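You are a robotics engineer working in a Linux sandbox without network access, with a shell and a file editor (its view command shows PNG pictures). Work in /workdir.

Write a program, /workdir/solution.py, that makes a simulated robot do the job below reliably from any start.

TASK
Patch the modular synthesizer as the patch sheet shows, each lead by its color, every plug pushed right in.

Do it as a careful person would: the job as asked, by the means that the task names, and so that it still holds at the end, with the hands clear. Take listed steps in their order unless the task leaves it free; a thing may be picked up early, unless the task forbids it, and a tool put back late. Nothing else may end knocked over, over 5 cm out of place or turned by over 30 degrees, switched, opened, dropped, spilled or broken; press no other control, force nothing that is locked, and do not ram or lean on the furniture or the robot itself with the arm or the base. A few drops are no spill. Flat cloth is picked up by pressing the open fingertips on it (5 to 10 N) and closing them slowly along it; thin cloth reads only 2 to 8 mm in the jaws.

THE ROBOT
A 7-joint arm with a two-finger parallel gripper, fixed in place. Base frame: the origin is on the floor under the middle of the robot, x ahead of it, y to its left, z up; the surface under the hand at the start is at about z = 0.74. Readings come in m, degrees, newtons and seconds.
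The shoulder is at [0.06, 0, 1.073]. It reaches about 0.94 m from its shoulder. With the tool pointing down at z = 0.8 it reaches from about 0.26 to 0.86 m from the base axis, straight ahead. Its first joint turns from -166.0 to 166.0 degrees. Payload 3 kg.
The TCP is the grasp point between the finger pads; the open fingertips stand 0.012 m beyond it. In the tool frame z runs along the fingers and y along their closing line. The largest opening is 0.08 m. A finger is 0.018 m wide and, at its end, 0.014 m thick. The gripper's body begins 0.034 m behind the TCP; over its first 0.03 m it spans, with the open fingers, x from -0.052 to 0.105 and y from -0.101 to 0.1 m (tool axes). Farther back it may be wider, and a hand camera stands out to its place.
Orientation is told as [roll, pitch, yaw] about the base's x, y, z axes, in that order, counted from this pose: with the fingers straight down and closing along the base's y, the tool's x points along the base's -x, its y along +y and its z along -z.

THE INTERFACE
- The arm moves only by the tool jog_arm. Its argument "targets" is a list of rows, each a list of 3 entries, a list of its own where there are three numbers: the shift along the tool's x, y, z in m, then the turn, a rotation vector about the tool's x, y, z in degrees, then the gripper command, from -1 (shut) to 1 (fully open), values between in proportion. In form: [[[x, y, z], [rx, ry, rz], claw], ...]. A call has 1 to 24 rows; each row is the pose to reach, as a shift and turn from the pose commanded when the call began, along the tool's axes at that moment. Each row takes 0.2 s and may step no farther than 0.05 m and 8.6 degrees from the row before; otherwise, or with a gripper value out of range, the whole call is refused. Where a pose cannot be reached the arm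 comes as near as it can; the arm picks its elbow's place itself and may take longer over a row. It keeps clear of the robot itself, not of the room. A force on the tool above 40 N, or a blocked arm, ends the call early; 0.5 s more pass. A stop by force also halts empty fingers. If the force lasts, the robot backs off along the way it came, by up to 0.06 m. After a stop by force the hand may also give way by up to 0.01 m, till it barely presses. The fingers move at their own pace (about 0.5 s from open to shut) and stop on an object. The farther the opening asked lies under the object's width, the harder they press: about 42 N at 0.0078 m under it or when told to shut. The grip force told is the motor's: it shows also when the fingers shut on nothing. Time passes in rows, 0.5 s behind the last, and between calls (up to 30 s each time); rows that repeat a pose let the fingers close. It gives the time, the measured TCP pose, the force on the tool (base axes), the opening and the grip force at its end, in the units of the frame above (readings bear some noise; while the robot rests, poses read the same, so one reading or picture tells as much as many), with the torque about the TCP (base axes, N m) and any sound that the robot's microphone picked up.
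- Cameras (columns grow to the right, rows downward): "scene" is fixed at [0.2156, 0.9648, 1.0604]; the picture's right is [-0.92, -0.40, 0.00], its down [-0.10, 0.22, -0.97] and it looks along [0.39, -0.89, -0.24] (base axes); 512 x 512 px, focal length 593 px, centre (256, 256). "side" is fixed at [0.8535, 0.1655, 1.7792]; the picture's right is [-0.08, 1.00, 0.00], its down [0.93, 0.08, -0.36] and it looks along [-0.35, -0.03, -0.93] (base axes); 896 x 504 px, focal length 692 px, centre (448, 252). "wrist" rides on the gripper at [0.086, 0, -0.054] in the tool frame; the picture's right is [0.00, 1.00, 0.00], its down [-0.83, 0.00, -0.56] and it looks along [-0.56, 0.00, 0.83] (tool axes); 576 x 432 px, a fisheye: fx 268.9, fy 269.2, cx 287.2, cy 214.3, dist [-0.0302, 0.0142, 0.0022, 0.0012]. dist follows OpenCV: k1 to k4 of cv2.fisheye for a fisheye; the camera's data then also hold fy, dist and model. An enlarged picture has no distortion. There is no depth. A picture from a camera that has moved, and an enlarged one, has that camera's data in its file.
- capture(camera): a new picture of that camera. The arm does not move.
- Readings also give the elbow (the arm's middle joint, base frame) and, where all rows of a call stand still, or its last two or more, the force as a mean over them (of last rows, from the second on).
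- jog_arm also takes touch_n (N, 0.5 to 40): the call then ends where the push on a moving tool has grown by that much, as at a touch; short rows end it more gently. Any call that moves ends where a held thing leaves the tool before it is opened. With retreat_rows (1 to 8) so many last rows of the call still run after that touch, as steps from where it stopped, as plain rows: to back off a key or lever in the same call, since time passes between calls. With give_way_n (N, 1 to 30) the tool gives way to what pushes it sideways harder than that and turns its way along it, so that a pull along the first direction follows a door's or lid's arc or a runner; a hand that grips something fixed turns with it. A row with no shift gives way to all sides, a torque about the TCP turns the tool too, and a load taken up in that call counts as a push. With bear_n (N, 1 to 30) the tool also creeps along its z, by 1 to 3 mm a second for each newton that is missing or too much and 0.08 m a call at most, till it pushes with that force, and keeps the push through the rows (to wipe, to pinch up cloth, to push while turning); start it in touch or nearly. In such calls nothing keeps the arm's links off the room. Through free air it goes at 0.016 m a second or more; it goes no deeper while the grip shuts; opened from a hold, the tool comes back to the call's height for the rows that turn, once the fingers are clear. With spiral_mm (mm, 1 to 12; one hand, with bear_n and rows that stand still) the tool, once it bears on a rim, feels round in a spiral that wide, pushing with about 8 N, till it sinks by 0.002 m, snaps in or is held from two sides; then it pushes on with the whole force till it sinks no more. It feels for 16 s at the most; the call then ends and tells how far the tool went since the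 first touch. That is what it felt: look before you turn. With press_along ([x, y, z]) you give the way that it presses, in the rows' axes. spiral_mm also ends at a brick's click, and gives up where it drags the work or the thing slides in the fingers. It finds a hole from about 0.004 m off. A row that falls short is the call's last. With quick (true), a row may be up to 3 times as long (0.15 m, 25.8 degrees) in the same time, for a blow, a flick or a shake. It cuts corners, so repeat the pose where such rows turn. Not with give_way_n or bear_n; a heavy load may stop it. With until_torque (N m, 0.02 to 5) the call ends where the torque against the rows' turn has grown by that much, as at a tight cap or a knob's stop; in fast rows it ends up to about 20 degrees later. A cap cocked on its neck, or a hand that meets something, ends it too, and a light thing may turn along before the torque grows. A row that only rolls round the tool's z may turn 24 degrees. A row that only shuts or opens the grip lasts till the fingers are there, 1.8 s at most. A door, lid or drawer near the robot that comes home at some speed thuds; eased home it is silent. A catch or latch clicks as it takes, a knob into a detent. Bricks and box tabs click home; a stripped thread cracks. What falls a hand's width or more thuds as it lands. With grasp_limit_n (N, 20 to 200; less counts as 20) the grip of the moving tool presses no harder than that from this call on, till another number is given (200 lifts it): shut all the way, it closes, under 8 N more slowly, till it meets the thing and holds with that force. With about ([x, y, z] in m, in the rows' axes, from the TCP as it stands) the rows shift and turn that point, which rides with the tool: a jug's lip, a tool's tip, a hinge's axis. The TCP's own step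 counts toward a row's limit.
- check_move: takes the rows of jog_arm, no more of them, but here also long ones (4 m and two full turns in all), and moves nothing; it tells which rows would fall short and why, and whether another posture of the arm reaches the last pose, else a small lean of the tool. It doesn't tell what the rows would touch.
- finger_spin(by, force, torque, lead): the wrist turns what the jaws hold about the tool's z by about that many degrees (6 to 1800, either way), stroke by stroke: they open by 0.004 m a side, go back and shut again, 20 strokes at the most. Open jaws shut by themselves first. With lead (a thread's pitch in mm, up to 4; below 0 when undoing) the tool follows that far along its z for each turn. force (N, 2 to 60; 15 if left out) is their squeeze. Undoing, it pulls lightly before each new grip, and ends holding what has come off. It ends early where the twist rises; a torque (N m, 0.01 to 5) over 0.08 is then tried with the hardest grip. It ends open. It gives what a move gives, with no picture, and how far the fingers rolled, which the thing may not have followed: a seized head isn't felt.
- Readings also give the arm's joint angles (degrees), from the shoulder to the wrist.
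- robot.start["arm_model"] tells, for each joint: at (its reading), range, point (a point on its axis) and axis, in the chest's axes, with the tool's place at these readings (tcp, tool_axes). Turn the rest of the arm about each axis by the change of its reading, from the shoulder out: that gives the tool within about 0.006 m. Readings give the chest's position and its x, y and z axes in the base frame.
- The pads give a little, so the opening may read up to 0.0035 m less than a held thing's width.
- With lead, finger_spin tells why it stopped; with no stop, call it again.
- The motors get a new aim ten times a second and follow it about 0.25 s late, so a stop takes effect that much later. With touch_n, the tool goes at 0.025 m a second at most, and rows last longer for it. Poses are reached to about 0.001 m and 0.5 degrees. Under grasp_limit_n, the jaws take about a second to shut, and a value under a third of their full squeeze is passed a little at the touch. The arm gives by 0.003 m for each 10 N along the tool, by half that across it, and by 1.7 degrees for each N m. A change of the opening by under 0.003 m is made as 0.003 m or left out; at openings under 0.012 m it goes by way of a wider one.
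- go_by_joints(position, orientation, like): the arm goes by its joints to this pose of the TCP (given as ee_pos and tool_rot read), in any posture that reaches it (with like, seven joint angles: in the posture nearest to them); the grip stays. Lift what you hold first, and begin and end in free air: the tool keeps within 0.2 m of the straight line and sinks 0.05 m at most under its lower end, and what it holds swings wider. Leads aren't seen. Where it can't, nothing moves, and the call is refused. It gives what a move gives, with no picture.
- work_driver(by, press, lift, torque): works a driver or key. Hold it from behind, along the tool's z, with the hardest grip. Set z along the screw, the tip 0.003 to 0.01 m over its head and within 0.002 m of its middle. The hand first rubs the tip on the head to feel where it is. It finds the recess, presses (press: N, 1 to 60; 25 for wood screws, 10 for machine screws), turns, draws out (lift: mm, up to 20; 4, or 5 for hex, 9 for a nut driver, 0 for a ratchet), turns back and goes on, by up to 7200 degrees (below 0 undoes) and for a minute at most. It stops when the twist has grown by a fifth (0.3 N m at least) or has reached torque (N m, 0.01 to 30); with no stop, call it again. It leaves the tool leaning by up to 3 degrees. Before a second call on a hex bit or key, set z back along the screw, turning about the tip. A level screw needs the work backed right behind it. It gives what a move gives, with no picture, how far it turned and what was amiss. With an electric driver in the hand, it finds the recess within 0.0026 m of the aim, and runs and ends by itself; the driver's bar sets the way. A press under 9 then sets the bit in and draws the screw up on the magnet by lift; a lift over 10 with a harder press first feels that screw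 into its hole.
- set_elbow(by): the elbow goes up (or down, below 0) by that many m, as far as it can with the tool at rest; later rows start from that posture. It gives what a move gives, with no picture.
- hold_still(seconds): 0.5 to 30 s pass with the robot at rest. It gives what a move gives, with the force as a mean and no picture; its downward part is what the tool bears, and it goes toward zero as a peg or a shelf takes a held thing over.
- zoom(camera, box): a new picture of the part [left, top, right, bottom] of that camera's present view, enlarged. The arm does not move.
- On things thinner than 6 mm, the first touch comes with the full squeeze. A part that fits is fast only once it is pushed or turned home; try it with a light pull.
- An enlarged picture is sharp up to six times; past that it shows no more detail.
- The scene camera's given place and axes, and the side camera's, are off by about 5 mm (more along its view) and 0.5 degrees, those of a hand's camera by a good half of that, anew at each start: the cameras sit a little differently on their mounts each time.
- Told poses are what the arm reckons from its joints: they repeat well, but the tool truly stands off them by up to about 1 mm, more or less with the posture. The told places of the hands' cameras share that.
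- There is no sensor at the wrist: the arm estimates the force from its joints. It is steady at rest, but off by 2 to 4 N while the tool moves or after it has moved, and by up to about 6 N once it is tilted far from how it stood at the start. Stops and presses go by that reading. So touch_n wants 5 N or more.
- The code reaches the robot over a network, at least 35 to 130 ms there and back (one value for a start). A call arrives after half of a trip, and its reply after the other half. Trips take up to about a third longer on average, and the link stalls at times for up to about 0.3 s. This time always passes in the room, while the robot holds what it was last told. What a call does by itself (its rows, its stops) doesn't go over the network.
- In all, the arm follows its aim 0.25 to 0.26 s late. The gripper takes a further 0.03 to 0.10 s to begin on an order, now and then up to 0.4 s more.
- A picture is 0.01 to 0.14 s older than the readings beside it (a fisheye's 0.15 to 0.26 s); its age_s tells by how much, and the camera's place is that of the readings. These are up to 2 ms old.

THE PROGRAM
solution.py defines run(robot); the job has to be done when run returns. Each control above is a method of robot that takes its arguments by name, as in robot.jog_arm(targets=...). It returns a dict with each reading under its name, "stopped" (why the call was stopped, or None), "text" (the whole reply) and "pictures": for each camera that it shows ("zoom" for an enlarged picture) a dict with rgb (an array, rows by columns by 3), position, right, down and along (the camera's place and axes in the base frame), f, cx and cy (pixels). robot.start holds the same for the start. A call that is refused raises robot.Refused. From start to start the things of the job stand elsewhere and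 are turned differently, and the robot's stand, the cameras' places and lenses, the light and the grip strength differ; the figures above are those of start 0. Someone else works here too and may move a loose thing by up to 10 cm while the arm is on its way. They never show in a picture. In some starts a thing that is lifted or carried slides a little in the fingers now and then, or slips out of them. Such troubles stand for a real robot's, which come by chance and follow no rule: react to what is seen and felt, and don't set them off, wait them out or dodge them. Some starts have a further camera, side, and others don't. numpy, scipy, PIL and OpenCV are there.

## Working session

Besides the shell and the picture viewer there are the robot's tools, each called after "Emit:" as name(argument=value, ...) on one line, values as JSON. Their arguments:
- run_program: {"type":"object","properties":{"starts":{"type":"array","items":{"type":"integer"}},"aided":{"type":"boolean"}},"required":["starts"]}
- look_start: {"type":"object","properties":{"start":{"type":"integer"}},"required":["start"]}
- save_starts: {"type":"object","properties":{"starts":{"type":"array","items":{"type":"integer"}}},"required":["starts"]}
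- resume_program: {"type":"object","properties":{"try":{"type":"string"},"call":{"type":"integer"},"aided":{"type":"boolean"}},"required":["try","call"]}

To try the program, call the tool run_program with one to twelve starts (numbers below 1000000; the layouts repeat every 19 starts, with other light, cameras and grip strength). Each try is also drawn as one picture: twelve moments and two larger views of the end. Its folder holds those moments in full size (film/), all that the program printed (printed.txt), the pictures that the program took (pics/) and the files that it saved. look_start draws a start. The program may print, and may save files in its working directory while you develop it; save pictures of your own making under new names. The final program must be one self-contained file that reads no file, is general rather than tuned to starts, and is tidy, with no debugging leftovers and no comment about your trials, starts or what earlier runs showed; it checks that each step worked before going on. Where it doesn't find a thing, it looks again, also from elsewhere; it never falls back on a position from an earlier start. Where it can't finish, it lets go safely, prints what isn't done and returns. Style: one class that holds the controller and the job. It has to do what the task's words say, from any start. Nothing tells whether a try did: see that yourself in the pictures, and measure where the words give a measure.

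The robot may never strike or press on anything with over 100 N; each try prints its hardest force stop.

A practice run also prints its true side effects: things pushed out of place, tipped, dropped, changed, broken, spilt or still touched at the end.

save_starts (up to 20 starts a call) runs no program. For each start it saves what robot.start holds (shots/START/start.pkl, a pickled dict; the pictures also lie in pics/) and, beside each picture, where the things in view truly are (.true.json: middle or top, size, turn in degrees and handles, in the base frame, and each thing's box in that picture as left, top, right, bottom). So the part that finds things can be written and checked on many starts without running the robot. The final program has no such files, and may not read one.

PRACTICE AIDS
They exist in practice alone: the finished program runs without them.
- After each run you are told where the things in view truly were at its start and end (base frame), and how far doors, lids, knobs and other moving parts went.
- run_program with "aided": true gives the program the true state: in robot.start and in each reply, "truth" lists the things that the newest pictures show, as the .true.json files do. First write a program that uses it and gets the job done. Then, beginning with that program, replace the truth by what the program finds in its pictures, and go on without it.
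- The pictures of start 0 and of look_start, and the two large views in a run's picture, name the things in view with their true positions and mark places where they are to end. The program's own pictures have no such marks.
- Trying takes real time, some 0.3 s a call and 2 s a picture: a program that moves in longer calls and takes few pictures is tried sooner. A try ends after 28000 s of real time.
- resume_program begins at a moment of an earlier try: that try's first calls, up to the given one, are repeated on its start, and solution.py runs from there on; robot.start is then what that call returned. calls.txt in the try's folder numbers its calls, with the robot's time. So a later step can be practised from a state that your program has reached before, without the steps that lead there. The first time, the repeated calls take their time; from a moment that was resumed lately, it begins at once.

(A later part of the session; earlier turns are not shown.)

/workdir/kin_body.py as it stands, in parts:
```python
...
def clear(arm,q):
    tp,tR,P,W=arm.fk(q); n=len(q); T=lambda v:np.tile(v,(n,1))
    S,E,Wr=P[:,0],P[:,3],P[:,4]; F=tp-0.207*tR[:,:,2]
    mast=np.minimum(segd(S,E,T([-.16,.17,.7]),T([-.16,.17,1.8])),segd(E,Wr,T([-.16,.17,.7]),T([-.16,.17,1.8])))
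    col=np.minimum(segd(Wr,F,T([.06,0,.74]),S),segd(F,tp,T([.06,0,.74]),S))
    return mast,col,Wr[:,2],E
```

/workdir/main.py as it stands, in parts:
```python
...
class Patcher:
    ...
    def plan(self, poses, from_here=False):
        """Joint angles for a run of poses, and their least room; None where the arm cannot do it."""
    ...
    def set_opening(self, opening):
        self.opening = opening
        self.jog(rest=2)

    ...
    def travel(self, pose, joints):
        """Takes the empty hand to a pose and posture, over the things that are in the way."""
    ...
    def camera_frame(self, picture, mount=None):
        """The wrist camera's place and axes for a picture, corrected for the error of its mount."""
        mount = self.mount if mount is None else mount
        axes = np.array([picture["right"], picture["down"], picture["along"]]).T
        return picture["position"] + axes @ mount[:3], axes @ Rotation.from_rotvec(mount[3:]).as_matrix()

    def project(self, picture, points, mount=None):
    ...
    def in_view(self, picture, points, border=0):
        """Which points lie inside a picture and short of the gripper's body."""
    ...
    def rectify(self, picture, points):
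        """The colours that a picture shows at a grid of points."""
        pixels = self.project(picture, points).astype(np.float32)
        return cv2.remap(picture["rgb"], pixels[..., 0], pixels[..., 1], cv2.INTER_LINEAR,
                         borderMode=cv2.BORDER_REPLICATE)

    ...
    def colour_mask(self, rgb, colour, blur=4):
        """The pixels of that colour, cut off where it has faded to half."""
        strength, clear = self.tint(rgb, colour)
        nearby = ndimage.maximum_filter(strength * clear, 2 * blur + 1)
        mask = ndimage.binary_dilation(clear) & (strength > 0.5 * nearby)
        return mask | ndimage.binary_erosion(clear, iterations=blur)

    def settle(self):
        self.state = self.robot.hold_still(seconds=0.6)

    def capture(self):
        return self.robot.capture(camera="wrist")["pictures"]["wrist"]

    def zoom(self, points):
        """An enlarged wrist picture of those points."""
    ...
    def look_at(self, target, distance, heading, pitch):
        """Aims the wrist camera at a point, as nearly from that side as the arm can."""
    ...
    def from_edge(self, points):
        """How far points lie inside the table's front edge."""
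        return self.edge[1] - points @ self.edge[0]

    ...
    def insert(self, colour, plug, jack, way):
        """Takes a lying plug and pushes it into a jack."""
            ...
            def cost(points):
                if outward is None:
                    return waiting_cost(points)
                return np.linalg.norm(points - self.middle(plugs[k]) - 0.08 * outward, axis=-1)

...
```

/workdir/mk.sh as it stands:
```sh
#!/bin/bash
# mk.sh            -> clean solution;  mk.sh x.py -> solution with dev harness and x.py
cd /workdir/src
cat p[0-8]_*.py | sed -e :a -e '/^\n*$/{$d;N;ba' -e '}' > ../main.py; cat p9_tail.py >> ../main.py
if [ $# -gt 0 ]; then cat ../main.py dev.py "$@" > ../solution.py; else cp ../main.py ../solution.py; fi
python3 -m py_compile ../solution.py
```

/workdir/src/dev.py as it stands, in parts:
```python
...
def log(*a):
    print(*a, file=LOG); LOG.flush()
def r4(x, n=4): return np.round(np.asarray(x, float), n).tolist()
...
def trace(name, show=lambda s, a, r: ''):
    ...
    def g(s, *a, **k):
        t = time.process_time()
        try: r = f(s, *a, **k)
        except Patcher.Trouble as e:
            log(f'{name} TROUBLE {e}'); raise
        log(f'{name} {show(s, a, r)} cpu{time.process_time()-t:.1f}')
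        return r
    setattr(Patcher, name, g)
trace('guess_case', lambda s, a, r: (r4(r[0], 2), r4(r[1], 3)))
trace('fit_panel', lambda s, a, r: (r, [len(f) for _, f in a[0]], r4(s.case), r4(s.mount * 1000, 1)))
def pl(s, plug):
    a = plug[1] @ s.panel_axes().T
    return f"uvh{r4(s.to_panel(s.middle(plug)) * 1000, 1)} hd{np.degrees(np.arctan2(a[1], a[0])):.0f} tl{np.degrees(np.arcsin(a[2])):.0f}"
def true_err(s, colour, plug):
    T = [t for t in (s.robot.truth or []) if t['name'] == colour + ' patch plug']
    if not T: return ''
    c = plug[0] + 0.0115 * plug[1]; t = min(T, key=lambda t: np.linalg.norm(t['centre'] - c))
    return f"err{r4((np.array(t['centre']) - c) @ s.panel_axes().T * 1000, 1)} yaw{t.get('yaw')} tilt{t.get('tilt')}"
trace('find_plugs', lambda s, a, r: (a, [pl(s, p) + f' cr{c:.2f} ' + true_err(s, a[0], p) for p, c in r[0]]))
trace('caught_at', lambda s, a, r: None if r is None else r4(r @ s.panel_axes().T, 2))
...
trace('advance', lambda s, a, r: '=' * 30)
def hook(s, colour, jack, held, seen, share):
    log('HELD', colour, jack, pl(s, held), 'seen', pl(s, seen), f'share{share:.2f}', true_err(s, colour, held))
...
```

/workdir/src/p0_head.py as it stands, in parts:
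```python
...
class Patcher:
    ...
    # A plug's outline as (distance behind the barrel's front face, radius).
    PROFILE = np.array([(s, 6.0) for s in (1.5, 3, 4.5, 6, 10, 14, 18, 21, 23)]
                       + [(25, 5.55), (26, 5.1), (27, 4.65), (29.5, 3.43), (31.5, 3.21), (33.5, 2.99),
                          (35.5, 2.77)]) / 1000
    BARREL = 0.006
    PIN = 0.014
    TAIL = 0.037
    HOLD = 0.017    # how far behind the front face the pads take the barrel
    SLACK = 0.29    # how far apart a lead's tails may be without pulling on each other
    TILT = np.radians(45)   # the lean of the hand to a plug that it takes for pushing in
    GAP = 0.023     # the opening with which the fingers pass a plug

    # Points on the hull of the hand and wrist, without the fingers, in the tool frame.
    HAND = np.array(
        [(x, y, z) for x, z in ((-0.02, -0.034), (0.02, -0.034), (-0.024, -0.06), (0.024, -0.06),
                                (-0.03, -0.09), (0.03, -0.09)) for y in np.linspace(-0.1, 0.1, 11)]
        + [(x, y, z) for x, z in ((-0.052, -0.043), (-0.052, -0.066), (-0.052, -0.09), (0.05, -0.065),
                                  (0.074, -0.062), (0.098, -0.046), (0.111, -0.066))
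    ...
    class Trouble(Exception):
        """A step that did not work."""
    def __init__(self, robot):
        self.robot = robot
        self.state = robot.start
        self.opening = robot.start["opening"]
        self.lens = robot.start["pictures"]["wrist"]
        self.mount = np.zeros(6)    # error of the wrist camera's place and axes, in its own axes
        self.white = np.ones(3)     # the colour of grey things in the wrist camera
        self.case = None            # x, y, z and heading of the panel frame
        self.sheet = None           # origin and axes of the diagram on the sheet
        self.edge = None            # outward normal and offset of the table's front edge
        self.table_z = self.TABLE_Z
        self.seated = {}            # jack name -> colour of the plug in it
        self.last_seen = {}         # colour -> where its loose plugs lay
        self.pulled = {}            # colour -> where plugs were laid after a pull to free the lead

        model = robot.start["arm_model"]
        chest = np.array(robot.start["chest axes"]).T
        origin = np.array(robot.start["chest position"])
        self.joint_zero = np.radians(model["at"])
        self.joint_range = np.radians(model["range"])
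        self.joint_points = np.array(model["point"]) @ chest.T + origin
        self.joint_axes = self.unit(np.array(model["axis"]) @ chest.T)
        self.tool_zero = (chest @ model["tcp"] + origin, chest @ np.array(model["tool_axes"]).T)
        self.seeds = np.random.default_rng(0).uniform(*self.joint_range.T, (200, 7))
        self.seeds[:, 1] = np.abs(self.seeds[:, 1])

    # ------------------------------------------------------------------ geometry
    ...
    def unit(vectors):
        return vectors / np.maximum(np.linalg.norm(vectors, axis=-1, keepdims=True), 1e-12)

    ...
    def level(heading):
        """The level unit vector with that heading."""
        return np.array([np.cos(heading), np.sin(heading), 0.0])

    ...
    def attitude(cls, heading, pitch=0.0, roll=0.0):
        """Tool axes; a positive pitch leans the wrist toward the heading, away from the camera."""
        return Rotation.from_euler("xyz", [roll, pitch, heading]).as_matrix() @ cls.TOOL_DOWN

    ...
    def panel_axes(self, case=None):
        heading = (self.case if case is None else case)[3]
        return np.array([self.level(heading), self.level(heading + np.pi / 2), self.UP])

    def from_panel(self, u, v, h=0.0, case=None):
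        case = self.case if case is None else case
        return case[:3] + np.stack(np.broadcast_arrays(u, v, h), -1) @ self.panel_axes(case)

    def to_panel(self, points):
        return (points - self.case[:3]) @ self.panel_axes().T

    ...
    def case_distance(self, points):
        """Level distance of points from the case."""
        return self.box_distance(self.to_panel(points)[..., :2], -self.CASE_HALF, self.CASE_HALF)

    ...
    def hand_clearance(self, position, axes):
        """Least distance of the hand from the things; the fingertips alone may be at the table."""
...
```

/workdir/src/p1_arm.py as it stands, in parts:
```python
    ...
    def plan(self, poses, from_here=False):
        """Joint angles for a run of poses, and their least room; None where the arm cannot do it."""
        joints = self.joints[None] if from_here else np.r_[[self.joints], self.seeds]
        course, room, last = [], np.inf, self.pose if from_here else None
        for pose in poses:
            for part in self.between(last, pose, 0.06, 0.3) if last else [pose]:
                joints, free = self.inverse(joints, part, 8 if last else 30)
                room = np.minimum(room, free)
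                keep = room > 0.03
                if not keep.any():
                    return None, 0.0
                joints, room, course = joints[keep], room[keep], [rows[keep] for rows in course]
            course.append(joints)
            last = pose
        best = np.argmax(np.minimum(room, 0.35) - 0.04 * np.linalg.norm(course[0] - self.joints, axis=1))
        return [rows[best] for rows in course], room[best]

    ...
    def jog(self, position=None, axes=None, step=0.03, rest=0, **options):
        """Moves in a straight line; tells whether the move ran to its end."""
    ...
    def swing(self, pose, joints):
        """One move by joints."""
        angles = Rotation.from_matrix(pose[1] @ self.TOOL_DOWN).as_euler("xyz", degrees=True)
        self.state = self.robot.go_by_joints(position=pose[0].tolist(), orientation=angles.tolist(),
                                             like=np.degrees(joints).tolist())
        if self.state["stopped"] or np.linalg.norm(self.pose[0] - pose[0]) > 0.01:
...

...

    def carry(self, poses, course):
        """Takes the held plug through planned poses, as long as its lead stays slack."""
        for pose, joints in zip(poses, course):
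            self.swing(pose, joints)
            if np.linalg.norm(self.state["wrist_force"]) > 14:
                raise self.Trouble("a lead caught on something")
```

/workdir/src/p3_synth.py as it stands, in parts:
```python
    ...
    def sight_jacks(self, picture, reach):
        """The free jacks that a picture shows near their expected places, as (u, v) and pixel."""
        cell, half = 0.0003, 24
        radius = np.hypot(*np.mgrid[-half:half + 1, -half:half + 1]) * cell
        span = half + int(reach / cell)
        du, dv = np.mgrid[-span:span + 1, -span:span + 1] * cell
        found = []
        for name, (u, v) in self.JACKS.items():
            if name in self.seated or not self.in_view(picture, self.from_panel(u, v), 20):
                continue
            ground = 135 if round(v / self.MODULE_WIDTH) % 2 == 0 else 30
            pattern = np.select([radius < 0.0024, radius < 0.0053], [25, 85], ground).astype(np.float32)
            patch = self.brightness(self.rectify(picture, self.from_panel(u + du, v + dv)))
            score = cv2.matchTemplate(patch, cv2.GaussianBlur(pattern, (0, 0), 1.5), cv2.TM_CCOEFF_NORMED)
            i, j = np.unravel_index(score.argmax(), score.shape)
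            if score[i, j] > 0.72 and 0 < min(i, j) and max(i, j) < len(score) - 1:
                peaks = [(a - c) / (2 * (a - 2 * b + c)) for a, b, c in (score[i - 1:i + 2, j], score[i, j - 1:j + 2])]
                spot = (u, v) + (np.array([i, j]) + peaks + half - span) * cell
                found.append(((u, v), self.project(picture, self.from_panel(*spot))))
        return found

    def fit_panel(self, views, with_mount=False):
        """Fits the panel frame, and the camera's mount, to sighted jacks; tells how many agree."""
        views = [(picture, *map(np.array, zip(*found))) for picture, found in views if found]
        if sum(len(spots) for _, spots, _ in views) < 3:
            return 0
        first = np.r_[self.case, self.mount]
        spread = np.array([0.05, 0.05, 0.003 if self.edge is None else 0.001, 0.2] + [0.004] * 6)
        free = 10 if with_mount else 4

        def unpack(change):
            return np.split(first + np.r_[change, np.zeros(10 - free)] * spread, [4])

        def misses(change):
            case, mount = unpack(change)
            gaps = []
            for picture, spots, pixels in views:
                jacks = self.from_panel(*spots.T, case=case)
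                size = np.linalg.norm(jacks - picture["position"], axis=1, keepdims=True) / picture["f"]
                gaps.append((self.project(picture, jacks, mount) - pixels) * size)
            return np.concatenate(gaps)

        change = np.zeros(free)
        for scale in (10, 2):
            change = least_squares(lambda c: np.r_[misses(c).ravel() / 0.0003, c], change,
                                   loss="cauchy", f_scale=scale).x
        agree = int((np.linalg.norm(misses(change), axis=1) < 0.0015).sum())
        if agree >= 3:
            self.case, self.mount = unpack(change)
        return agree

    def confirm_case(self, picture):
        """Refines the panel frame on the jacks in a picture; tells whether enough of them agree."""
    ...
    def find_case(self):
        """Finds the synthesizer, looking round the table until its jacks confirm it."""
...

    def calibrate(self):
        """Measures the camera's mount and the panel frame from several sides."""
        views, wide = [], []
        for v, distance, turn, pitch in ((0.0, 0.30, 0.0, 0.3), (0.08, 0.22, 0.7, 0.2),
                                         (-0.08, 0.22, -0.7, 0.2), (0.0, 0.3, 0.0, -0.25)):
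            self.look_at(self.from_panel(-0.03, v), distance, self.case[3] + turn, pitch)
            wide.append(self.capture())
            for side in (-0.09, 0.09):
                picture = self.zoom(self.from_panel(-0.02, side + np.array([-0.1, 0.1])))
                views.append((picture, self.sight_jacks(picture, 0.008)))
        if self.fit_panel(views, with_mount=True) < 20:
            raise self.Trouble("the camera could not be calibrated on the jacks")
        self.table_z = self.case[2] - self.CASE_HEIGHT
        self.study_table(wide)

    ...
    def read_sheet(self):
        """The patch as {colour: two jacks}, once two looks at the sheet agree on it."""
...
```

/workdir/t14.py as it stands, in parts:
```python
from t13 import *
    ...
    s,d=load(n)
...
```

```bash
cd /workdir; L=$(grep -n "^take ('green', \[0.79" runs/012_start7/log.txt | head -1 | cut -d: -f1); sed -n "$((L-8)),$((L+24))p" runs/012_start7/log.txt | grep -v fit_panel | cut -c1-170
```

```text
caught_at None cpu0.1
plan_insertion ('uvh[-197.1, 203.8, -40.4] hd23 tl-0', 'SEQUENCER GATE', True) cpu0.1
   [484] jog t582.1 p[0.5863, 0.288, 0.9762] r[0.0, 20.1, 0.8] F[-0.9, -0.8, 0.9] op0.0499 q[77, 48, -68, 93, 46, 92, -1] 
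   [485] go_ t583.5 p[0.5807, 0.2163, 0.8145] r[0.3, 44.9, 23.8] F[-0.9, -1.1, -0.1] op0.0499 q[57, 67, -51, 76, 36, 104, -23] 
   [487] zoom
   [488] jog t586.1 p[0.5808, 0.2166, 0.7746] r[0.0, 45.3, 23.7] F[-0.7, -0.8, 0.1] op0.0228 q[55, 70, -49, 74, 37, 102, -22] 
   [489] jog t588.3 p[0.5816, 0.2175, 0.7557] r[0.0, 45.3, 23.6] F[-1.4, -1.6, -0.1] op0.0228 q[54, 72, -47, 72, 37, 101, -21] 
   [490] jog t589.6 p[0.5815, 0.2175, 0.7557] r[0.2, 44.8, 23.8] F[-1.5, -1.2, 0.8] op0.0108 q[54, 72, -47, 73, 37, 100, -22] 
take ('green', [0.79], 'uvh[-196.8, 203.8, -40.3] hd23 tl0', 'err[-0.2, -0.1, 0.7] yaw-66.0 tilt90') cpu0.1
   [491] jog t590.6 p[0.5809, 0.2177, 0.7961] r[0.2, 44.8, 23.8] F[-2.0, -1.0, -0.2] op0.0108 q[56, 68, -50, 75, 36, 103, -22] 
   [492] go_ t591.5 p[0.5809, 0.2169, 0.8891] r[0.1, 44.9, 23.6] F[-1.5, -0.6, 0.6] op0.0108 q[59, 60, -54, 76, 32, 110, -23] 
   [493] go_ t593.0 p[0.629, 0.1942, 0.889] r[-4.3, 15.3, 15.4] F[-0.8, -1.7, -0.1] op0.0108 q[72, 54, -65, 99, 44, 77, -23] 
   [494] go_ t594.6 p[0.6781, 0.1709, 0.8885] r[-4.3, -14.9, 9.0] F[0.0, -2.6, 0.3] op0.0108 q[78, 55, -67, 113, 66, 44, -30] 
   [495] go_ t596.5 p[0.7262, 0.1475, 0.8883] r[-0.4, -45.0, 1.0] F[0.3, -2.1, 1.2] op0.0108 q[78, 66, -66, 110, 117, 24, -58] 
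   [496] go_ t597.3 p[0.727, 0.1476, 0.8688] r[-0.3, -45.0, 0.9] F[1.8, -3.2, 2.0] op0.0108 q[77, 68, -65, 109, 120, 24, -59] 
   [498] capture
   [499] zoom
HELD green SEQUENCER GATE uvh[-40.7, 132.4, 80.3] hd35 tl90 seen uvh[-40.7, 132.5, 80.4] hd42 tl90 share0.75 err[-1.3, 0.2, 0.1] yaw-89.0 tilt1
   [500] jog t600.4 p[0.7274, 0.1484, 0.8232] r[-0.3, -44.9, 1.0] F[0.8, -2.8, 1.3] op0.0108 q[75, 74, -62, 106, 126, 24, -62] 
   [501] jog t601.6 p[0.7287, 0.1483, 0.8228] r[-0.4, -44.9, 1.0] F[0.0, -4.0, 1.3] op0.0108 q[75, 74, -62, 106, 126, 24, -62] 
   [502] jog t604.1 p[0.7281, 0.1483, 0.8161] r[0.3, -45.1, 0.5] F[1.6, -3.9, 4.7] op0.0108 q[75, 74, -61, 105, 128, 24, -62] 
   [503] jog t609.3 p[0.7278, 0.1484, 0.8056] r[0.1, -45.7, 0.4] F[1.6, -3.2, 25.8] op0.0108 q[75, 76, -61, 104, 131, 23, -64]  heard: snap
   [504] jog t610.4 p[0.7279, 0.1483, 0.8056] r[0.3, -45.5, 0.5] F[3.1, -2.0, 15.7] op0.0108 q[75, 76, -61, 104, 130, 24, -64] 
push_in ('SEQUENCER GATE', True) cpu0.0
   [505] jog t612.2 p[0.7279, 0.1483, 0.8056] r[0.3, -45.5, 0.5] F[1.0, -3.2, 2.8] op0.0228 q[75, 76, -61, 105, 130, 24, -64] 
   [506] jog t613.5 p[0.6992, 0.148, 0.8276] r[-0.2, -45.1, 0.8] F[1.4, -3.7, 1.4] op0.0228 q[80, 71, -62, 112, 130, 24, -65] 
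   [508] zoom
stands_in (('green', 'SEQUENCER GATE'), np.float64(0.01)) cpu0.1
   [509] jog t615.9 p[0.6845, 0.1477, 0.9123] r[-0.2, -45.0, 0.9] F[1.0, -3.2, 1.7] op0.0228 q[85, 59, -68, 119, 117, 22, -62] 
advance ============================== cpu1.2
   [510] go_ t617.6 p[0.6808, 0.2864, 0.9296] r[15.6, -17.3, 8.6] F[0.5, -1.3, 0.6] op0.0228 q[82, 56, -72, 106, 84, 58, -34] 
```

```bash
cd /workdir/src; python3 - <<'EOF'
import re
def sub(f, a, b):
    s=open(f).read(); assert s.count(a)==1,(f,a,s.count(a)); open(f,'w').write(s.replace(a,b))
# ---- postures
sub('p0_head.py', """        self.seeds[:, 1] = np.abs(self.seeds[:, 1])
""", """        self.seeds[:, 1:3] = self.seeds[:, 1:3] * 0.5 + (0.5, 0)
""")
sub('p0_head.py', """        self.pulled = {}            # colour -> where plugs were laid after a pull to free the lead
""", """        self.free = set()           # the colours of the leads that are not caught under the case
        self.trail = []             # the poses and postures through which the held plug has come
""")
sub('p1_arm.py', """        best = np.argmax(np.minimum(room, 0.35) - 0.04 * np.linalg.norm(course[0] - self.joints, axis=1))
""", """        twist = np.maximum(np.abs(course)[..., 2].max(0) - 1.2, 0)
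        change = np.linalg.norm(course[0] - self.joints, axis=1)
        best = np.argmax(np.minimum(room, 0.35) - 0.04 * change - 0.4 * twist)
""")
sub('p1_arm.py', '''        for pose, joints in zip(poses, course):
            self.swing(pose, joints)
            if np.linalg.norm(self.state["wrist_force"]) > 14:
                raise self.Trouble("a lead caught on something")
''', '''        for pose, joints in zip(poses, course):
            self.trail.append((self.pose, self.joints))
            self.glide(pose, joints)
            if np.linalg.norm(self.state["wrist_force"]) > 16:
                raise self.Trouble("a lead caught on something")
''')
sub('p1_arm.py', '''    def carry(self, poses, course):''', '''    def glide(self, pose, joints):
        """One short move by joints or, where that is refused, in a straight line."""
        try:
            self.swing(pose, joints)
        except self.robot.Refused:
            if not self.jog(*pose) or np.linalg.norm(self.pose[0] - pose[0]) > 0.01:
                raise self.Trouble("the arm could not follow the way") from None

    def carry(self, poses, course):''')
EOF
cat > p4_plug.py <<'EOF'
    # ------------------------------------------------------------------ seeing plugs

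    def outline(self, front, axis, eye):
        """Points on the outline of a plug's coloured body as it is seen from the eye."""
        sight = eye - front
        toward = self.unit(sight - (sight @ axis) * axis)
        side = np.cross(axis, toward)
        along, radius = self.PROFILE.T[..., None]
        lean = radius / (sight @ toward)
        middle = front + along * axis + radius * lean * toward
        angle = np.radians([20, 35, 50, 62, 118, 130, 145, 160])[:, None]
        rim = front + 0.005 * (np.cos(angle) * side + np.sin(angle) * toward * np.sign(sight @ axis))
        return np.r_[middle + radius * side, middle - radius * side, rim]

    def outside(self, picture, colour, points):
        """How far points are seen outside the patches of a colour, and the size of a pixel there."""
        if colour not in picture:
            mask = self.colour_mask(picture["rgb"], colour)
            depth = ndimage.distance_transform_edt(~mask) - ndimage.distance_transform_edt(mask)
            picture[colour] = cv2.GaussianBlur((depth - 0.5 * np.sign(depth)).astype(np.float32), (0, 0), 1)
        size = (points - picture["position"]) @ picture["along"] / picture["f"]
        pixels = np.moveaxis(self.project(picture, points), -1, 0)[::-1]
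        return ndimage.map_coordinates(picture[colour], pixels, order=1, mode="nearest") * size, size

    def fit_plug(self, pictures, colour, guess, spread, side=None):
        """Fits a plug's pose to its outlines; also tells the share of the outline that agrees.

        spread is how far the guess may be off: along the axis, sideways, in the third direction,
        and in angle toward these two.
        """
        front, axis = guess
        side = self.unit(np.cross(self.UP, axis) if side is None else side - (side @ axis) * axis)
        frame = np.array([axis, side, np.cross(axis, side)])
        eyes = [self.camera_frame(picture)[0] for picture in pictures]

        def pose(change):
            change = change[:5] * spread
            turned = self.unit(axis + change[3:] @ frame[1:])
            return front + change[:3] @ frame + self.HOLD * (axis - turned), turned

        def misses(change):
            gaps = [self.outside(picture, colour, self.outline(*pose(change), eye))
                    for picture, eye in zip(pictures, eyes)]
            return np.concatenate([gap - 0.5 * change[5] * size for gap, size in gaps])

        def costs(change, scale):
            gaps = misses(change)
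            return np.r_[np.sign(gaps) * np.sqrt(np.log1p((gaps / scale) ** 2)) / 0.7, change]

        grain = 0.00005 + 0.7 * max(self.outside(picture, colour, front[None])[1][0] for picture in pictures)
        change = np.zeros(6)
        for scale in (0.002, 0.0007, 1.5 * grain):
            change = least_squares(costs, change, args=(scale,), method="lm", diff_step=1e-4, max_nfev=200).x
        return pose(change), float(np.mean(np.abs(misses(change)) < min(0.0002 + 2 * grain, 0.0008)))

    def top_view(self, picture, middle, half, cell=0.001):
        """A grid of points at the height of lying plugs, their colours, and which of them are in view."""
        x, y = np.mgrid[-half:half:cell, -half:half:cell]
        points = np.stack([middle[0] + x, middle[1] + y, np.full_like(x, self.table_z + self.BARREL)], -1)
        return points, self.rectify(picture, points), self.in_view(picture, points, 2)

    def at_height(self, picture, points, z):
        """Where the lines of sight to points pass that height."""
        eye = self.camera_frame(picture)[0]
        return eye + (points - eye) * (eye[2] - z) / (eye[2] - points[..., 2:])

    @staticmethod
    def long_axis(points):
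        """The middle of a cloud of points and the direction in which it is longest."""
        return points.mean(0), np.linalg.svd(points - points.mean(0), full_matrices=False)[2][0]

    def seated_plugs(self, colour):
        """Points along the seated plugs of a colour."""
        return [self.from_panel(*self.JACKS[jack], h) for jack, held in self.seated.items() if held == colour
                for h in (0.005, 0.015, 0.025)]

    def plug_spots(self, picture, colour, middle):
        """Middle and long axis of the thick patches of a colour that may be loose plugs."""
        points, rgb, seen = self.top_view(picture, middle, 0.3)
        depth = ndimage.distance_transform_edt(self.colour_mask(rgb, colour, 2) & seen)
        labels, _ = ndimage.label(depth > 3.7)
        spots = []
        for label, window in enumerate(ndimage.find_objects(labels), 1):
            inside = labels[window] == label
            core = points[window][inside]
            if not (15 < len(core) < 1500 and 4.5 < depth[window][inside].max() < 14):
                continue
            centre, axis = self.long_axis(core)
            u, v, _ = self.to_panel(centre)
            if self.from_edge(centre) > -0.03 and u < 0.22 and abs(v) < 0.65 and not any(
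                    np.linalg.norm(self.at_height(picture, centre, plug[2]) - plug) < 0.009
                    for plug in self.seated_plugs(colour)):
                spots.append((centre, axis))
        return spots

    def zoom_plug(self, centre):
        return self.zoom(centre + 0.04 * np.r_[np.eye(3), -np.eye(3)])

    def fit_either_way(self, pictures, colour, centre, axis, spread):
        fits = [self.fit_plug(pictures, colour, (centre - 0.013 * way, way), spread) for way in (axis, -axis)]
        return max(fits, key=lambda fit: fit[1])

    def flat_plug(self, picture, colour, centre, axis):
        """The plug that a thick patch shows, if it lies flat on the table."""
        plug, share = self.fit_either_way([picture], colour, centre, axis, (0.005, 0.005, 0.002, 0.3, 0.08))
        flat = abs(plug[1][2]) < 0.1 and self.case_distance(self.middle(plug)) > 0.035
        return plug if share > 0.85 and flat else None

    def raised_plug(self, picture, colour, centre):
        """The plug that a thick patch shows, however it lies, found by looking from two more sides."""
        aim = self.at_height(picture, centre, self.table_z + 0.03)
        pictures = [picture]
        for turn, pitch in ((0.7, -0.05), (-0.7, -0.05)):
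            self.look_at(aim, 0.24, self.case[3] + turn, pitch)
            pictures.append(self.zoom(aim + 0.06 * np.r_[np.eye(3), -np.eye(3)]))
        x, y, z = np.mgrid[-0.027:0.027:0.0015, -0.027:0.027:0.0015, 0.002:0.1:0.0015]
        points = self.at_height(picture, centre, self.table_z + z[..., None]) + np.stack([x, y, 0 * z], -1)
        gaps = np.sort([self.outside(view, colour, points)[0] for view in pictures], axis=0)
        loose = np.min([np.linalg.norm(points - p, axis=-1) for p in self.seated_plugs(colour)] or 1, 0) > 0.012
        fits = [(None, 0.0)]
        for gap in gaps[-1], gaps[-2]:      # one of the views may be hidden
            labels, count = ndimage.label((gap < -0.0037) & loose)
            if count and max(fit[1] for fit in fits) < 0.7:
                core = points[labels == 1 + np.bincount(labels.ravel())[1:].argmax()]
                views = [view for view in pictures if self.outside(view, colour, core)[0].mean() < -0.002]
                if len(core) > 20 and len(views) > 1:
                    fits.append(self.fit_either_way(views, colour, *self.long_axis(core), (0.005,) * 3 + (0.4,) * 2))
        plug, share = max(fits, key=lambda fit: fit[1])
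        return plug if share > 0.55 else None

    def crowded(self, picture, plug):
        """Whether other plugs or cables take up the room for the fingers beside a plug."""
        front, axis = plug
        along, across = np.mgrid[-11:12, -27:28] * 0.001
        side = self.unit(np.cross(self.UP, axis))
        rgb = self.rectify(picture, front + (self.HOLD + along)[..., None] * axis + across[..., None] * side)
        taken = np.any([self.colour_mask(rgb, colour, 2) for colour in self.HUES], axis=0)
        return max(taken[across > 0.0095].mean(), taken[across < -0.0095].mean())

    def find_plugs(self, colour, count):
        """The loose plugs of a colour, how crowded each is, and a wide picture of them."""
        views = [(self.from_panel(u, v, -self.CASE_HEIGHT), pitch) for u, v, pitch in (
            (-0.12, 0, 0.2), (-0.05, -0.33, 0.3), (-0.05, 0.33, 0.3), (-0.08, -0.12, -0.1), (-0.08, 0.12, -0.1),
            (0.05, -0.45, 0.3), (0.05, 0.45, 0.3), (0.07, 0, 0.55))]
        if colour in self.last_seen:
            views.insert(0, (np.mean(self.last_seen[colour], axis=0) + 0.03 * self.panel_axes()[0], 0.3))
        plugs, crowding = [], []

        def note(plug, picture):
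            if plug and all(np.linalg.norm(self.middle(plug) - self.middle(other)) > 0.01 for other in plugs):
                plugs.append(plug)
                crowding.append(self.crowded(picture, plug))
            return plug

        for place, pitch in views:
            try:
                self.look_at(place, 0.32, self.case[3], pitch)
                wide, doubtful = self.capture(), []
                for centre, axis in self.plug_spots(wide, colour, place):
                    if len(plugs) < count and all(np.linalg.norm(self.middle(p) - centre) > 0.011 for p in plugs):
                        picture = self.zoom_plug(centre)
                        if not note(self.flat_plug(picture, colour, centre, axis), picture):
                            doubtful.append((picture, centre))
                for picture, centre in sorted(doubtful, key=lambda spot: np.linalg.norm(spot[1] - place))[:3]:
                    if len(plugs) < count:
                        note(self.raised_plug(picture, colour, centre), picture)
            except self.Trouble:
                continue
            if len(plugs) == count:
                self.last_seen[colour] = [self.middle(plug) for plug in plugs]
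                return plugs, crowding, wide
        raise self.Trouble(f"only {len(plugs)} of {count} loose plugs were found")

    def caught_at(self, picture, colour):
        """Where a lead runs up to the case, and the way out from there; None if it lies clear of it."""
        points, rgb, seen = self.top_view(picture, self.case, 0.33, 0.0015)
        mask = self.colour_mask(rgb, colour, 2) & seen
        gap = np.minimum(self.case_distance(points), self.case_distance(self.at_height(picture, points, self.case[2])))
        labels, _ = ndimage.label(mask & (gap > 0), np.ones((3, 3)))
        touching = (np.bincount(labels.ravel())[labels] > 60) & (labels > 0) & (gap < 0.003)
        touching &= self.to_panel(points)[..., 0] < 0.12
        if not touching.any():
            return None
        u, v, _ = self.to_panel(points[touching]).T
        beside = np.abs(v) - self.CASE_HALF[1] > np.abs(u) - self.CASE_HALF[0]
        outward = np.where(beside[:, None], np.c_[np.full(len(v), -0.4), np.sign(v)], (-1, 0))
        return points[touching].mean(0), self.unit(np.r_[self.unit(outward).mean(0), 0]) @ self.panel_axes()

    def stands_in(self, picture, colour, jack):
        """How far a plug of that colour stands proud of a jack, or None if none is seen in it."""
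        spot = self.from_panel(*self.JACKS[jack])
        side = np.cross(self.UP, spot - picture["position"])
        (front, _), share = self.fit_plug([picture], colour, (spot, self.UP), (0.004, 0.001, 0.0003, 0.01, 0.005), side)
        return front[2] - spot[2] if share > 0.5 else None

EOF
```

```text
(no output)
```

```bash
cd /workdir/src; cat > p5_hand.py <<'EOF'
    # ------------------------------------------------------------------ taking and laying plugs

    def middle(self, plug):
        return plug[0] + self.HOLD * plug[1]

    def tail(self, plug):
        return plug[0] + self.TAIL * plug[1]

    def lying(self, middle, heading):
        """A plug that lies on the table with its tail toward the heading."""
        axis = self.level(heading)
        return np.r_[middle[:2], self.table_z + self.BARREL] - self.HOLD * axis, axis

    def grasp_pose(self, plug, pitch, roll=0.0, flip=False):
        """The tool pose that takes a lying plug as low on the pads as the table allows."""
        heading = np.arctan2(plug[1][1], plug[1][0]) + np.pi * flip
        height = 0.012 * np.cos(pitch) + 0.009 * abs(np.sin(pitch)) + 0.018 * abs(roll) - 0.0048
        axes = Rotation.from_rotvec(roll * self.level(heading)).as_matrix() @ self.attitude(heading, pitch)
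        return self.middle(plug) + height * self.UP + 0.003 * np.sin(pitch) * self.level(heading), axes

    def above(self, pose, height):
        return pose[0] + height * self.UP, pose[1]

    def is_free(self, poses, margin=0.003):
        return min(self.hand_clearance(*pose) for pose in poses) > margin

    def in_steps(self, poses, step=0.11, turn=0.6):
        """The poses with others between them, near enough for nearly straight moves by joints."""
        return poses[:1] + [part for pair in zip(poses, poses[1:]) for part in self.between(*pair, step, turn)]

    def take(self, colour, plug, grasp, joints):
        """Goes over a plug, looks at it again, and grips it; returns the plug as it lay."""
        self.set_opening(0.05)
        self.travel(self.above(self.grasp_pose(plug, *grasp), self.OVER), joints)
        self.settle()
        seen, share = self.fit_plug([self.zoom_plug(self.middle(plug))], colour, plug,
                                    (0.004, 0.004, 0.0007, 0.15, 0.03))
        if share < 0.6 or np.linalg.norm(self.middle(seen) - self.middle(plug)) > 0.008:
            if self.case_distance(self.middle(plug)) > 0.06:
                raise self.Trouble("the plug was no longer where it had been")
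            seen = plug
        if abs(self.middle(seen)[2] - self.table_z - self.BARREL) < 0.0025 and abs(seen[1][2]) < 0.1:
            seen = self.lying(self.middle(seen), np.arctan2(seen[1][1], seen[1][0]))
        goal = self.grasp_pose(seen, *grasp)
        self.opening = self.GAP
        self.jog(*self.above(goal, 0.025), rest=2)
        self.jog(*goal, step=0.003, rest=1, touch_n=8)
        if np.linalg.norm(self.pose[0] - goal[0]) > 0.004:
            raise self.Trouble("something was under the fingers")
        self.set_opening(0.0)
        self.trail = [(self.pose, self.joints)]
        if not 0.008 < self.state["opening"] < 0.018:
            raise self.Trouble("the fingers did not get the plug")
        return seen

    def lay_down(self, pose):
        """Lowers the held plug to a pose, or till it touches, and lets go."""
        self.jog(*self.above(pose, 0.018))
        self.jog(*self.above(pose, 0.001), step=0.003, touch_n=7)
        self.set_opening(self.GAP)
        self.trail = []
        self.jog(self.pose[0] + self.OVER * self.UP)

    def route(self, start, end):
        """The points of a way over the table that leads round the front corners of the case."""
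        gaps = self.case_distance(np.linspace(start, end, 20))
        if gaps[0] < 0 or gaps.min() > min(0.05, gaps[0] - 0.002, gaps[-1] - 0.002):
            return [start, end]
        v = max(self.to_panel(np.array([start, end]))[:, 1], key=abs)
        return [start, np.r_[self.from_panel(-0.15, np.sign(v) * 0.26)[:2], start[2]], end]

    def parking_spots(self, picture, colour, other, cost):
        """Free places for a plug from which it can be taken for pushing in, the best first."""
        points, rgb, seen = self.top_view(picture, self.from_panel(-0.15, 0), 0.6, 0.002)
        taken = np.any([self.colour_mask(rgb, each, 1) for each in self.HUES if each != colour], axis=0)
        room = ndimage.distance_transform_edt(~(taken & seen & (self.case_distance(points) > 0.005))) * 0.002
        points, room = points[::3, ::3].reshape(-1, 3), room[::3, ::3].ravel()
        keep = ((self.from_edge(points) > 0.015) & (self.case_distance(points) > 0.1) & (room > 0.02)
                & (self.to_panel(points)[:, 0] < -0.1) & (np.linalg.norm(points - other, axis=1) > 0.06))
        points, room = points[keep], room[keep]
        position, axes = self.grasp_pose(self.lying(np.zeros(3), self.case[3]), self.TILT)
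        cramped = np.maximum(0, 0.009 - self.hand_clearance(points * (1, 1, 0) + position, axes))
        total = (cost(points) + 10 * cramped + 2 * np.maximum(0, 0.045 - room)
                 + 1.5 * np.maximum(0, 0.03 - self.from_edge(points))
                 + 3 * np.maximum(0, 0.122 - self.case_distance(points)))
        spots = []
        for point in points[np.argsort(total)]:
            if len(spots) < 6 and all(np.linalg.norm(point - spot) > 0.04 for spot in spots):
                spots.append(point)
        return [self.lying(spot, self.case[3]) for spot in spots]

    def plan_shift(self, plug, spot, pull=None):
        """A grasp and a way that take a plug to a spot, first pulling it by a given shift; or None."""
        tilt = np.arcsin(plug[1][2])
        for roll, pitch, flip in itertools.product((0, 0.14, -0.14), (0, 0.35, -0.3, 0.7), (False, True)):
            start = self.grasp_pose(plug, pitch, roll, flip)
            flat = pitch - tilt if flip else pitch + tilt
            allowed = np.clip(flat, -0.3, 0.75)
            end = self.above(self.grasp_pose(spot, allowed, roll, flip), 0.028 * abs(np.sin(flat - allowed)))
            if not self.is_free([start, end]):
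                continue
            poses = [self.above(start, 0.04)] if pull is None else self.in_steps(
                [self.above(start, 0.012), (start[0] + pull, start[1])], 0.06)
            way = self.route(poses[-1][0], np.r_[end[0][:2], max(start[0][2], end[0][2]) + 0.04])
            poses += self.in_steps([(point, start[1]) for point in way[:-1]] + [(way[-1], end[1])])[1:]
            if self.is_free(poses):
                course, room = self.plan([self.above(start, self.OVER), start, *poses, end])
                if room > (0.1 if pull is None else 0.2):
                    return (pitch, roll, flip), course[0], poses, course[2:-1], end
        return None

    def shift(self, colour, plug, way):
        """Carries a plug low over the table and lays it down."""
        grasp, joints, poses, course, end = way
        self.take(colour, plug, grasp, joints)
        self.jog(self.pose[0] + (poses[0][0][2] - self.pose[0][2]) * self.UP)
        self.carry(poses[1:], course[1:])
        self.lay_down(end)
        self.last_seen[colour] = [end[0], *self.last_seen[colour]]

EOF
cat > p6_insert.py <<'EOF'
    # ------------------------------------------------------------------ pushing plugs in

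    def plan_insertion(self, plug, jack, anchor=None):
        """Poses and postures that take a lying plug to a jack, or None.

        With an anchor, the lead's other end, the way goes up and back first, so that the loop
        comes to lie behind the jacks.
        """
        grasp = self.grasp_pose(plug, self.TILT)
        if not self.is_free([grasp]) or abs(plug[1][2]) > 0.12 or self.middle(plug)[2] > self.table_z + 0.009:
            return None
        tip = (plug[0] - self.PIN * plug[1] - grasp[0]) @ grasp[1]
        u, v = self.JACKS[jack]
        best = (0.06, None)
        for turn in (0.0, 0.3, -0.3, 0.6, -0.6):
            axes = self.attitude(self.case[3] + turn, self.TILT - np.pi / 2)
            home = (self.from_panel(u, v, -self.PIN) - axes @ tip, axes)
            if not self.is_free([home], 0.0):
                continue
            hover = self.above(home, self.PIN + 0.045)
            way = [(np.r_[grasp[0][:2], hover[0][2]], grasp[1])]
            if anchor is not None:
                between = (v + self.to_panel(anchor)[1]) / 2
                back = max(b for b in (0.0, 0.06, 0.09, 0.12) if b == 0 or self.is_free(
                    [(self.from_panel(b, between, 0.11), axes)], 0.05))
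                way += [(self.from_panel(u + back / 2, between, 0.22), axes),
                        (self.from_panel(u + back, between, 0.2), axes),
                        (self.from_panel(u + back, between, 0.11), axes)]
            poses = self.in_steps(way + [hover])
            course, room = self.plan([home, *poses[::-1], grasp, self.above(grasp, self.OVER)])
            if room - 0.05 * abs(turn) > best[0] and self.is_free(poses):
                best = (room - 0.05 * abs(turn), (course[-1], poses, course[-3:0:-1]))
            if best[0] > 0.17:
                break
        return best[1]

    def sight_hole(self, jack):
        """Where a jack is as seen from just above it."""
        spot = np.array(self.JACKS[jack])
        seen = self.sight_jacks(self.zoom(self.from_panel(spot[0], spot[1] + np.array([-0.055, 0.055]))), 0.005)
        if not seen:
            raise self.Trouble("the jacks were not where they had been")
        errors = [seen[name] - self.JACKS[name] for name in ([jack] if jack in seen else seen)]
        return self.from_panel(*(spot + np.median(errors, axis=0)))

    def push_in(self, hole, tip):
        """Feels for the hole with the pin's tip, given in the tool frame, and pushes the plug home."""
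        axes = self.pose[1]

        def tip_at():
            return self.pose[0] + self.pose[1] @ tip

        def move_tip(point, **options):
            return self.jog(self.pose[0] + point - tip_at(), axes, **options)

        for u, v in ((0, 0), (1.8, 0), (-1.8, 0), (3.6, 0), (-3.6, 0), (0.9, 1.5), (-0.9, -1.5), (-0.9, 1.5),
                     (0.9, -1.5), (5.4, 0), (-5.4, 0)):
            aim = hole + (v * axes[:, 1] - u * self.unit(axes[:, 0] * (1, 1, 0))) / 1000
            move_tip(aim + 0.004 * self.UP, step=0.015, rest=2)
            move_tip(aim + 0.003 * self.UP, rest=2)
            move_tip(aim - 0.0045 * self.UP, step=0.001, rest=2, touch_n=7)
            if tip_at()[2] < hole[2] - 0.003:
                break
            self.jog(self.pose[0] + 0.006 * self.UP)
        else:
            return False
        for force in (25, 30):
            self.jog(self.pose[0] - 0.02 * self.UP, step=0.001, rest=2, touch_n=force)
            snapped = "heard" in self.state["text"]
            depth = hole[2] - tip_at()[2]
            self.jog(self.pose[0] + 0.00022 * max(0, self.state["wrist_force"][2] - 3) * self.UP, rest=2)
            if snapped and depth > self.PIN - 0.003:
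                return True
        return depth > self.PIN - 0.001

    def insert(self, colour, plug, jack, way):
        """Takes a lying plug and pushes it into a jack."""
        joints, poses, course = way
        plug = self.take(colour, plug, (self.TILT,), joints)
        if self.state["opening"] > 0.0125:
            raise self.Trouble("the fingers got more than the plug")
        position, axes = self.pose
        front, axis = (plug[0] - position) @ axes * (1, 0, 1), self.unit(plug[1] @ axes * (1, 0, 1))
        self.jog(position + 0.04 * self.UP)
        self.carry(poses, course)
        self.settle()
        hole = self.sight_hole(jack)
        position, axes = self.pose
        held = (position + axes @ front, axes @ axis)
        picture = self.zoom(held[0] + np.outer((-0.022, 0.046), held[1]))
        seen, share = self.fit_plug([picture], colour, held, (0.003, 0.001, 0.0001, 0.005, 0.002), axes[:, 1])
        tip = (seen[0] - self.PIN * seen[1] - position) @ axes
        self.hook(colour, jack, held, seen, share)
        if not self.push_in(hole, tip):
            self.jog(self.pose[0] + 0.05 * self.UP, step=0.005)
            raise self.Trouble("the plug did not go in")
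        self.set_opening(self.GAP)
        self.seated[jack], self.trail = colour, []
        position, axes = self.pose
        self.jog(position - 0.04 * axes[:, 2], step=0.01)
        self.settle()
        spot = self.from_panel(*self.JACKS[jack])
        self.proud = self.stands_in(self.zoom(spot + np.outer((-0.01, 0.05), self.UP)), colour, jack)
        self.jog(self.pose[0] - 0.02 * axes[:, 2] + 0.07 * self.UP)

    def hook(self, *a):
        pass

EOF
cat > p7_job.py <<'EOF'
    # ------------------------------------------------------------------ the job

    def waiting_cost(self, points, jack):
        """How ill a place suits a plug while the lead's other plug goes into that jack."""
        offset = self.to_panel(points)[..., :2] - self.JACKS[jack]
        return np.linalg.norm(offset, axis=-1) + 1.5 * np.maximum(0, 0.06 - np.abs(offset[..., 1]))

    def park(self, colour, plug, spots, pull=None):
        """Lays a plug at the first of the spots to which there is a way; tells whether there was one."""
        for spot in spots:
            way = self.plan_shift(plug, spot, pull)
            if way:
                self.shift(colour, plug, way)
                return True
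        return False

    def free_lead(self, colour, plugs, jack, picture, caught):
        """Pulls a lead out from under the case by one of its plugs."""
        pinch, outward = caught
        plugs = sorted(plugs, key=lambda plug: np.linalg.norm(self.tail(plug) - pinch)
                       + 0.3 * self.waiting_cost(self.middle(plug), jack))
        for plug, other in (plugs, plugs[::-1]):
            enough = 0.35 - min(np.linalg.norm(self.tail(other) - pinch), 0.15)
            for length, rise, turn in itertools.product((enough, 0.2), (0.1, 0.5), (0, 0.4, -0.4, 0.8, -0.8)):
                way = Rotation.from_rotvec(turn * self.UP).apply(outward) * np.cos(rise) + self.UP * np.sin(rise)
                pull = pinch + length * way - self.tail(plug)
                goal = self.grasp_pose(plug, 0.0)
                if self.plan([(goal[0] + pull, goal[1])])[1] < 0.25:
                    continue
                freed = length == enough or colour in self.pulled
                spots = self.parking_spots(picture, colour, self.middle(other), lambda points: (
                    self.waiting_cost(points, jack) if freed else np.linalg.norm(points - plug[0] - pull, axis=1)))
                if self.park(colour, plug, spots[:2], pull):
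                    (self.free if freed else self.pulled).add(colour)
                    return
        self.free.add(colour)

    def begin_lead(self, colour, jacks):
        """One step toward a lead's first plug. The other plug has to wait in front of that jack."""
        plugs, crowding, picture = self.find_plugs(colour, 2)
        choices = sorted((self.waiting_cost(self.middle(plugs[k]), jack), k, jack) for k in (0, 1) for jack in jacks)
        caught = colour not in self.free and self.caught_at(picture, colour)
        if caught:
            return self.free_lead(colour, plugs, choices[0][2], picture, caught)
        self.free.add(colour)
        ready = [(k, jack) for cost, k, jack in choices
                 if cost < 0.2 + (self.JACKS[jack][0] + 0.04) and self.case_distance(self.middle(plugs[k])) > 0.085]
        for k, jack in ready:
            way = crowding[1 - k] < 0.04 and self.plan_insertion(plugs[1 - k], jack)
            if way:
                return self.insert(colour, plugs[1 - k], jack, way)
        for k, jack in ready[:1]:
            waiting, plug = self.middle(plugs[k]), plugs[1 - k]
            spots = self.parking_spots(picture, colour, waiting, lambda points: (
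                np.linalg.norm(points - self.middle(plug), axis=1) + 0.5 * np.linalg.norm(points - waiting, axis=1)))
            if self.park(colour, plug, (spot for spot in spots if self.plan_insertion(spot, jack))):
                return None
        for _, k, jack in sorted(choices, key=lambda choice: choice[0] + crowding[choice[1]]):
            side = np.sign(self.to_panel(self.middle(plugs[1 - k]))[1] - self.JACKS[jack][1])
            spots = self.parking_spots(picture, colour, self.middle(plugs[1 - k]), lambda points: (
                self.waiting_cost(points, jack) + 0.02 * (side * (self.to_panel(points)[:, 1] - self.JACKS[jack][1]) > 0)))
            if self.park(colour, plugs[k], spots[:3]):
                return None
        raise self.Trouble("no way was found to take a plug")

    def finish_lead(self, colour, jacks, drape):
        """One step toward a lead's second plug."""
        jack, first = sorted(jacks, key=lambda name: name in self.seated)
        anchor = self.from_panel(*self.JACKS[first], self.TAIL)
        (plug,), (crowding,), picture = self.find_plugs(colour, 1)
        way = crowding < 0.04 and self.plan_insertion(plug, jack, anchor if drape else None)
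        if way:
            return self.insert(colour, plug, jack, way)
        spots = self.parking_spots(picture, colour, anchor, lambda points: np.linalg.norm(points - anchor, axis=1))
        if not self.park(colour, plug, (spot for spot in spots if self.plan_insertion(spot, jack))):
            raise self.Trouble("no way was found to take the plug")
        return None

    def recover(self):
        """Takes a held plug back to where it was picked up, and lifts the hand clear."""
        if self.trail and self.state["opening"] > 0.005:
            try:
                for pose, joints in self.trail[:0:-1]:
                    self.glide(pose, joints)
                self.lay_down(self.trail[0][0])
            except self.Trouble:
                self.jog(self.trail[0][0][0] + 0.01 * self.UP, step=0.01, touch_n=10)
        self.trail = []
        self.set_opening(self.GAP)
        self.jog(np.r_[self.pose[0][:2], max(self.pose[0][2], self.table_z + 0.14)])

    def survey(self):
        """Finds the synthesizer, reads the sheet and notes where the leads lie."""
        self.find_case()
        self.calibrate()
        patch = self.read_sheet()
        for v in (0.33, -0.33):
            place = self.from_panel(-0.07, v, -self.CASE_HEIGHT)
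            self.look_at(place, 0.36, self.case[3], 0.3)
            picture = self.capture()
            for colour in patch:
                spots = [centre for centre, _ in self.plug_spots(picture, colour, place)
                         if self.to_panel(centre)[0] < 0.08]
                if len(spots) >= 2:
                    self.last_seen[colour] = spots
        return patch

    def run(self):
        patch = self.survey()

        def rank(colour):
            row = min(self.JACKS[jack][0] for jack in patch[colour])
            return -row, min([abs(self.to_panel(p)[1]) for p in self.last_seen.get(colour, [])], default=1)

        order = sorted(patch, key=rank)
        for colour in order:
            troubles = 0
            for _ in range(10):
                done = sum(jack in self.seated for jack in patch[colour])
                if done == 2 or troubles == 3:
                    break
                try:
                    self.check_case()
                    if done == 0:
                        self.begin_lead(colour, patch[colour])
                    else:
                        self.finish_lead(colour, patch[colour], colour != order[-1])
                except (self.Trouble, self.robot.Refused) as trouble:
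                    print(f"{colour} lead: {trouble}")
                    troubles += 1
                    self.recover()
        print(len(self.seated), "seated")
EOF
python3 - <<'EOF'
def sub(f, a, b):
    s=open(f).read(); assert s.count(a)==1,(f,a,s.count(a)); open(f,'w').write(s.replace(a,b))
sub('p0_head.py', """        self.trail = [] """, """        self.pulled = set()         # the colours of the caught leads that have had one pull
        self.trail = [] """)
sub('p0_head.py', """    SLACK = 0.29    # how far apart a lead's tails may be without pulling on each other
""", """    OVER = 0.065    # how high over a grasp the hand takes its last look
""")
sub('p3_synth.py', '''"""The free jacks that a picture shows near their expected places, as (u, v) and pixel."""''', '''"""The free jacks that a picture shows near their expected places, with their (u, v) in it."""''')
sub('p3_synth.py', "        found = []\n        for name", "        found = {}\n        for name")
sub('p3_synth.py', """                spot = (u, v) + (np.array([i, j]) + peaks + half - span) * cell
                found.append(((u, v), self.project(picture, self.from_panel(*spot))))
""", """                found[name] = (u, v) + (np.array([i, j]) + peaks + half - span) * cell
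""")
sub('p3_synth.py', """        views = [(picture, *map(np.array, zip(*found))) for picture, found in views if found]
""", """        views = [(picture, np.array([self.JACKS[name] for name in found]),
                  self.project(picture, self.from_panel(*np.transpose(list(found.values())))))
                 for picture, found in views if found]
""")
sub('p3_synth.py', '''    def calibrate(self):''', '''    def check_case(self):
        """Makes sure that the synthesizer stands where it did, or finds it again."""
        self.set_opening(0.08)
        self.look_at(self.from_panel(0, 0), 0.3, self.case[3], 0.15)
        picture = self.capture()
        errors = [np.linalg.norm(spot - self.JACKS[name]) for name, spot in self.sight_jacks(picture, 0.004).items()]
        if sum(error < 0.0015 for error in errors) < max(2, 0.6 * len(errors)) and not self.confirm_case(picture):
            self.find_case()

    def calibrate(self):''')
s=open('dev.py').read()
a=s.index("trace('find_plugs'"); b=s.index("def hook")
s=s[:a]+'''trace('find_plugs', lambda s, a, r: (a[0], [pl(s, p) + f' cr{c:.2f} ' + true_err(s, a[0], p) for p, c in zip(r[0], r[1])]))
trace('caught_at', lambda s, a, r: r and (r4(s.to_panel(r[0]), 3), r4(r[1] @ s.panel_axes().T, 2)))
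trace('take', lambda s, a, r: (a[0], r4(a[2], 2), pl(s, r), true_err(s, a[0], r)))
trace('plan_insertion', lambda s, a, r: (pl(s, a[0]), a[1], r is not None))
trace('plan_shift', lambda s, a, r: (pl(s, a[0]), '->', pl(s, a[1]), len(a) > 2 and a[2] is not None and r4(a[2] @ s.panel_axes().T, 2), r and r4(r[0], 2)))
trace('push_in', lambda s, a, r: r)
trace('sight_hole', lambda s, a, r: r4((s.to_panel(r)[:2] - s.JACKS[a[0]]) * 1000, 1))
trace('stands_in', lambda s, a, r: (a[1:], r and round(float(r) * 1000, 2)))
trace('fit_either_way', lambda s, a, r: (len(a[0]), pl(s, r[0]), round(r[1], 2), true_err(s, a[1], r[0])))
trace('read_sheet', lambda s, a, r: len(r))
trace('find_case', lambda s, a, r: r4(s.case))
for name in ('begin_lead', 'finish_lead'): trace(name, lambda s, a, r: '=' * 10)
'''+s[b:]
s=s.replace("trace('guess_case', lambda s, a, r: (r4(r[0], 2), r4(r[1], 3)))\n","")
s=s.replace('''f"uvh{r4(s.to_panel(s.middle(plug)) * 1000, 1)} hd''','''f"{np.round(s.to_panel(s.middle(plug)) * 1000).astype(int).tolist()} hd''')
s=s.replace(" yaw{t.get('yaw')} tilt{t.get('tilt')}\"", " T{90 - t.get('tilt', 0)}\"")
s=s.replace("cpu{time.process_time()-t:.1f}')", "' + (f'cpu{time.process_time()-t:.0f}' if time.process_time()-t > 3 else ''))")
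open('dev.py','w').write(s)
EOF
cd ..; ./mk.sh x0.py; cat > lg.sh <<'EOF'
#!/bin/bash
# lg.sh run_start  -> short log
grep -v '^   \[' runs/$1/log.txt | grep -v '^fit_panel\|^plan_ins\|^fit_either_way (1\|^caught_at None\|^read_sheet\|_lead ==\|_lead TROUBLE' | tr -d "'(),"  | cut -c1-${2:-170}
EOF
chmod +x lg.sh; python3 t14.py | head -3
```

```text
0 [0.59, 0.16, 0.79, 0.08] 0.61 0.068 ['11', '11', '11', '11', '11', '11', '11'] 1.3
2 [0.49, 0.45, 0.79, 0.68] 0.66 0.044 ['11', '11', '11', '11', '11', '11', '11'] 1.1
3 [0.41, 0.38, 0.79, 0.96] 0.56 0.043 ['11', '11', '11', '11', '11', '11', '11'] 1.4
```

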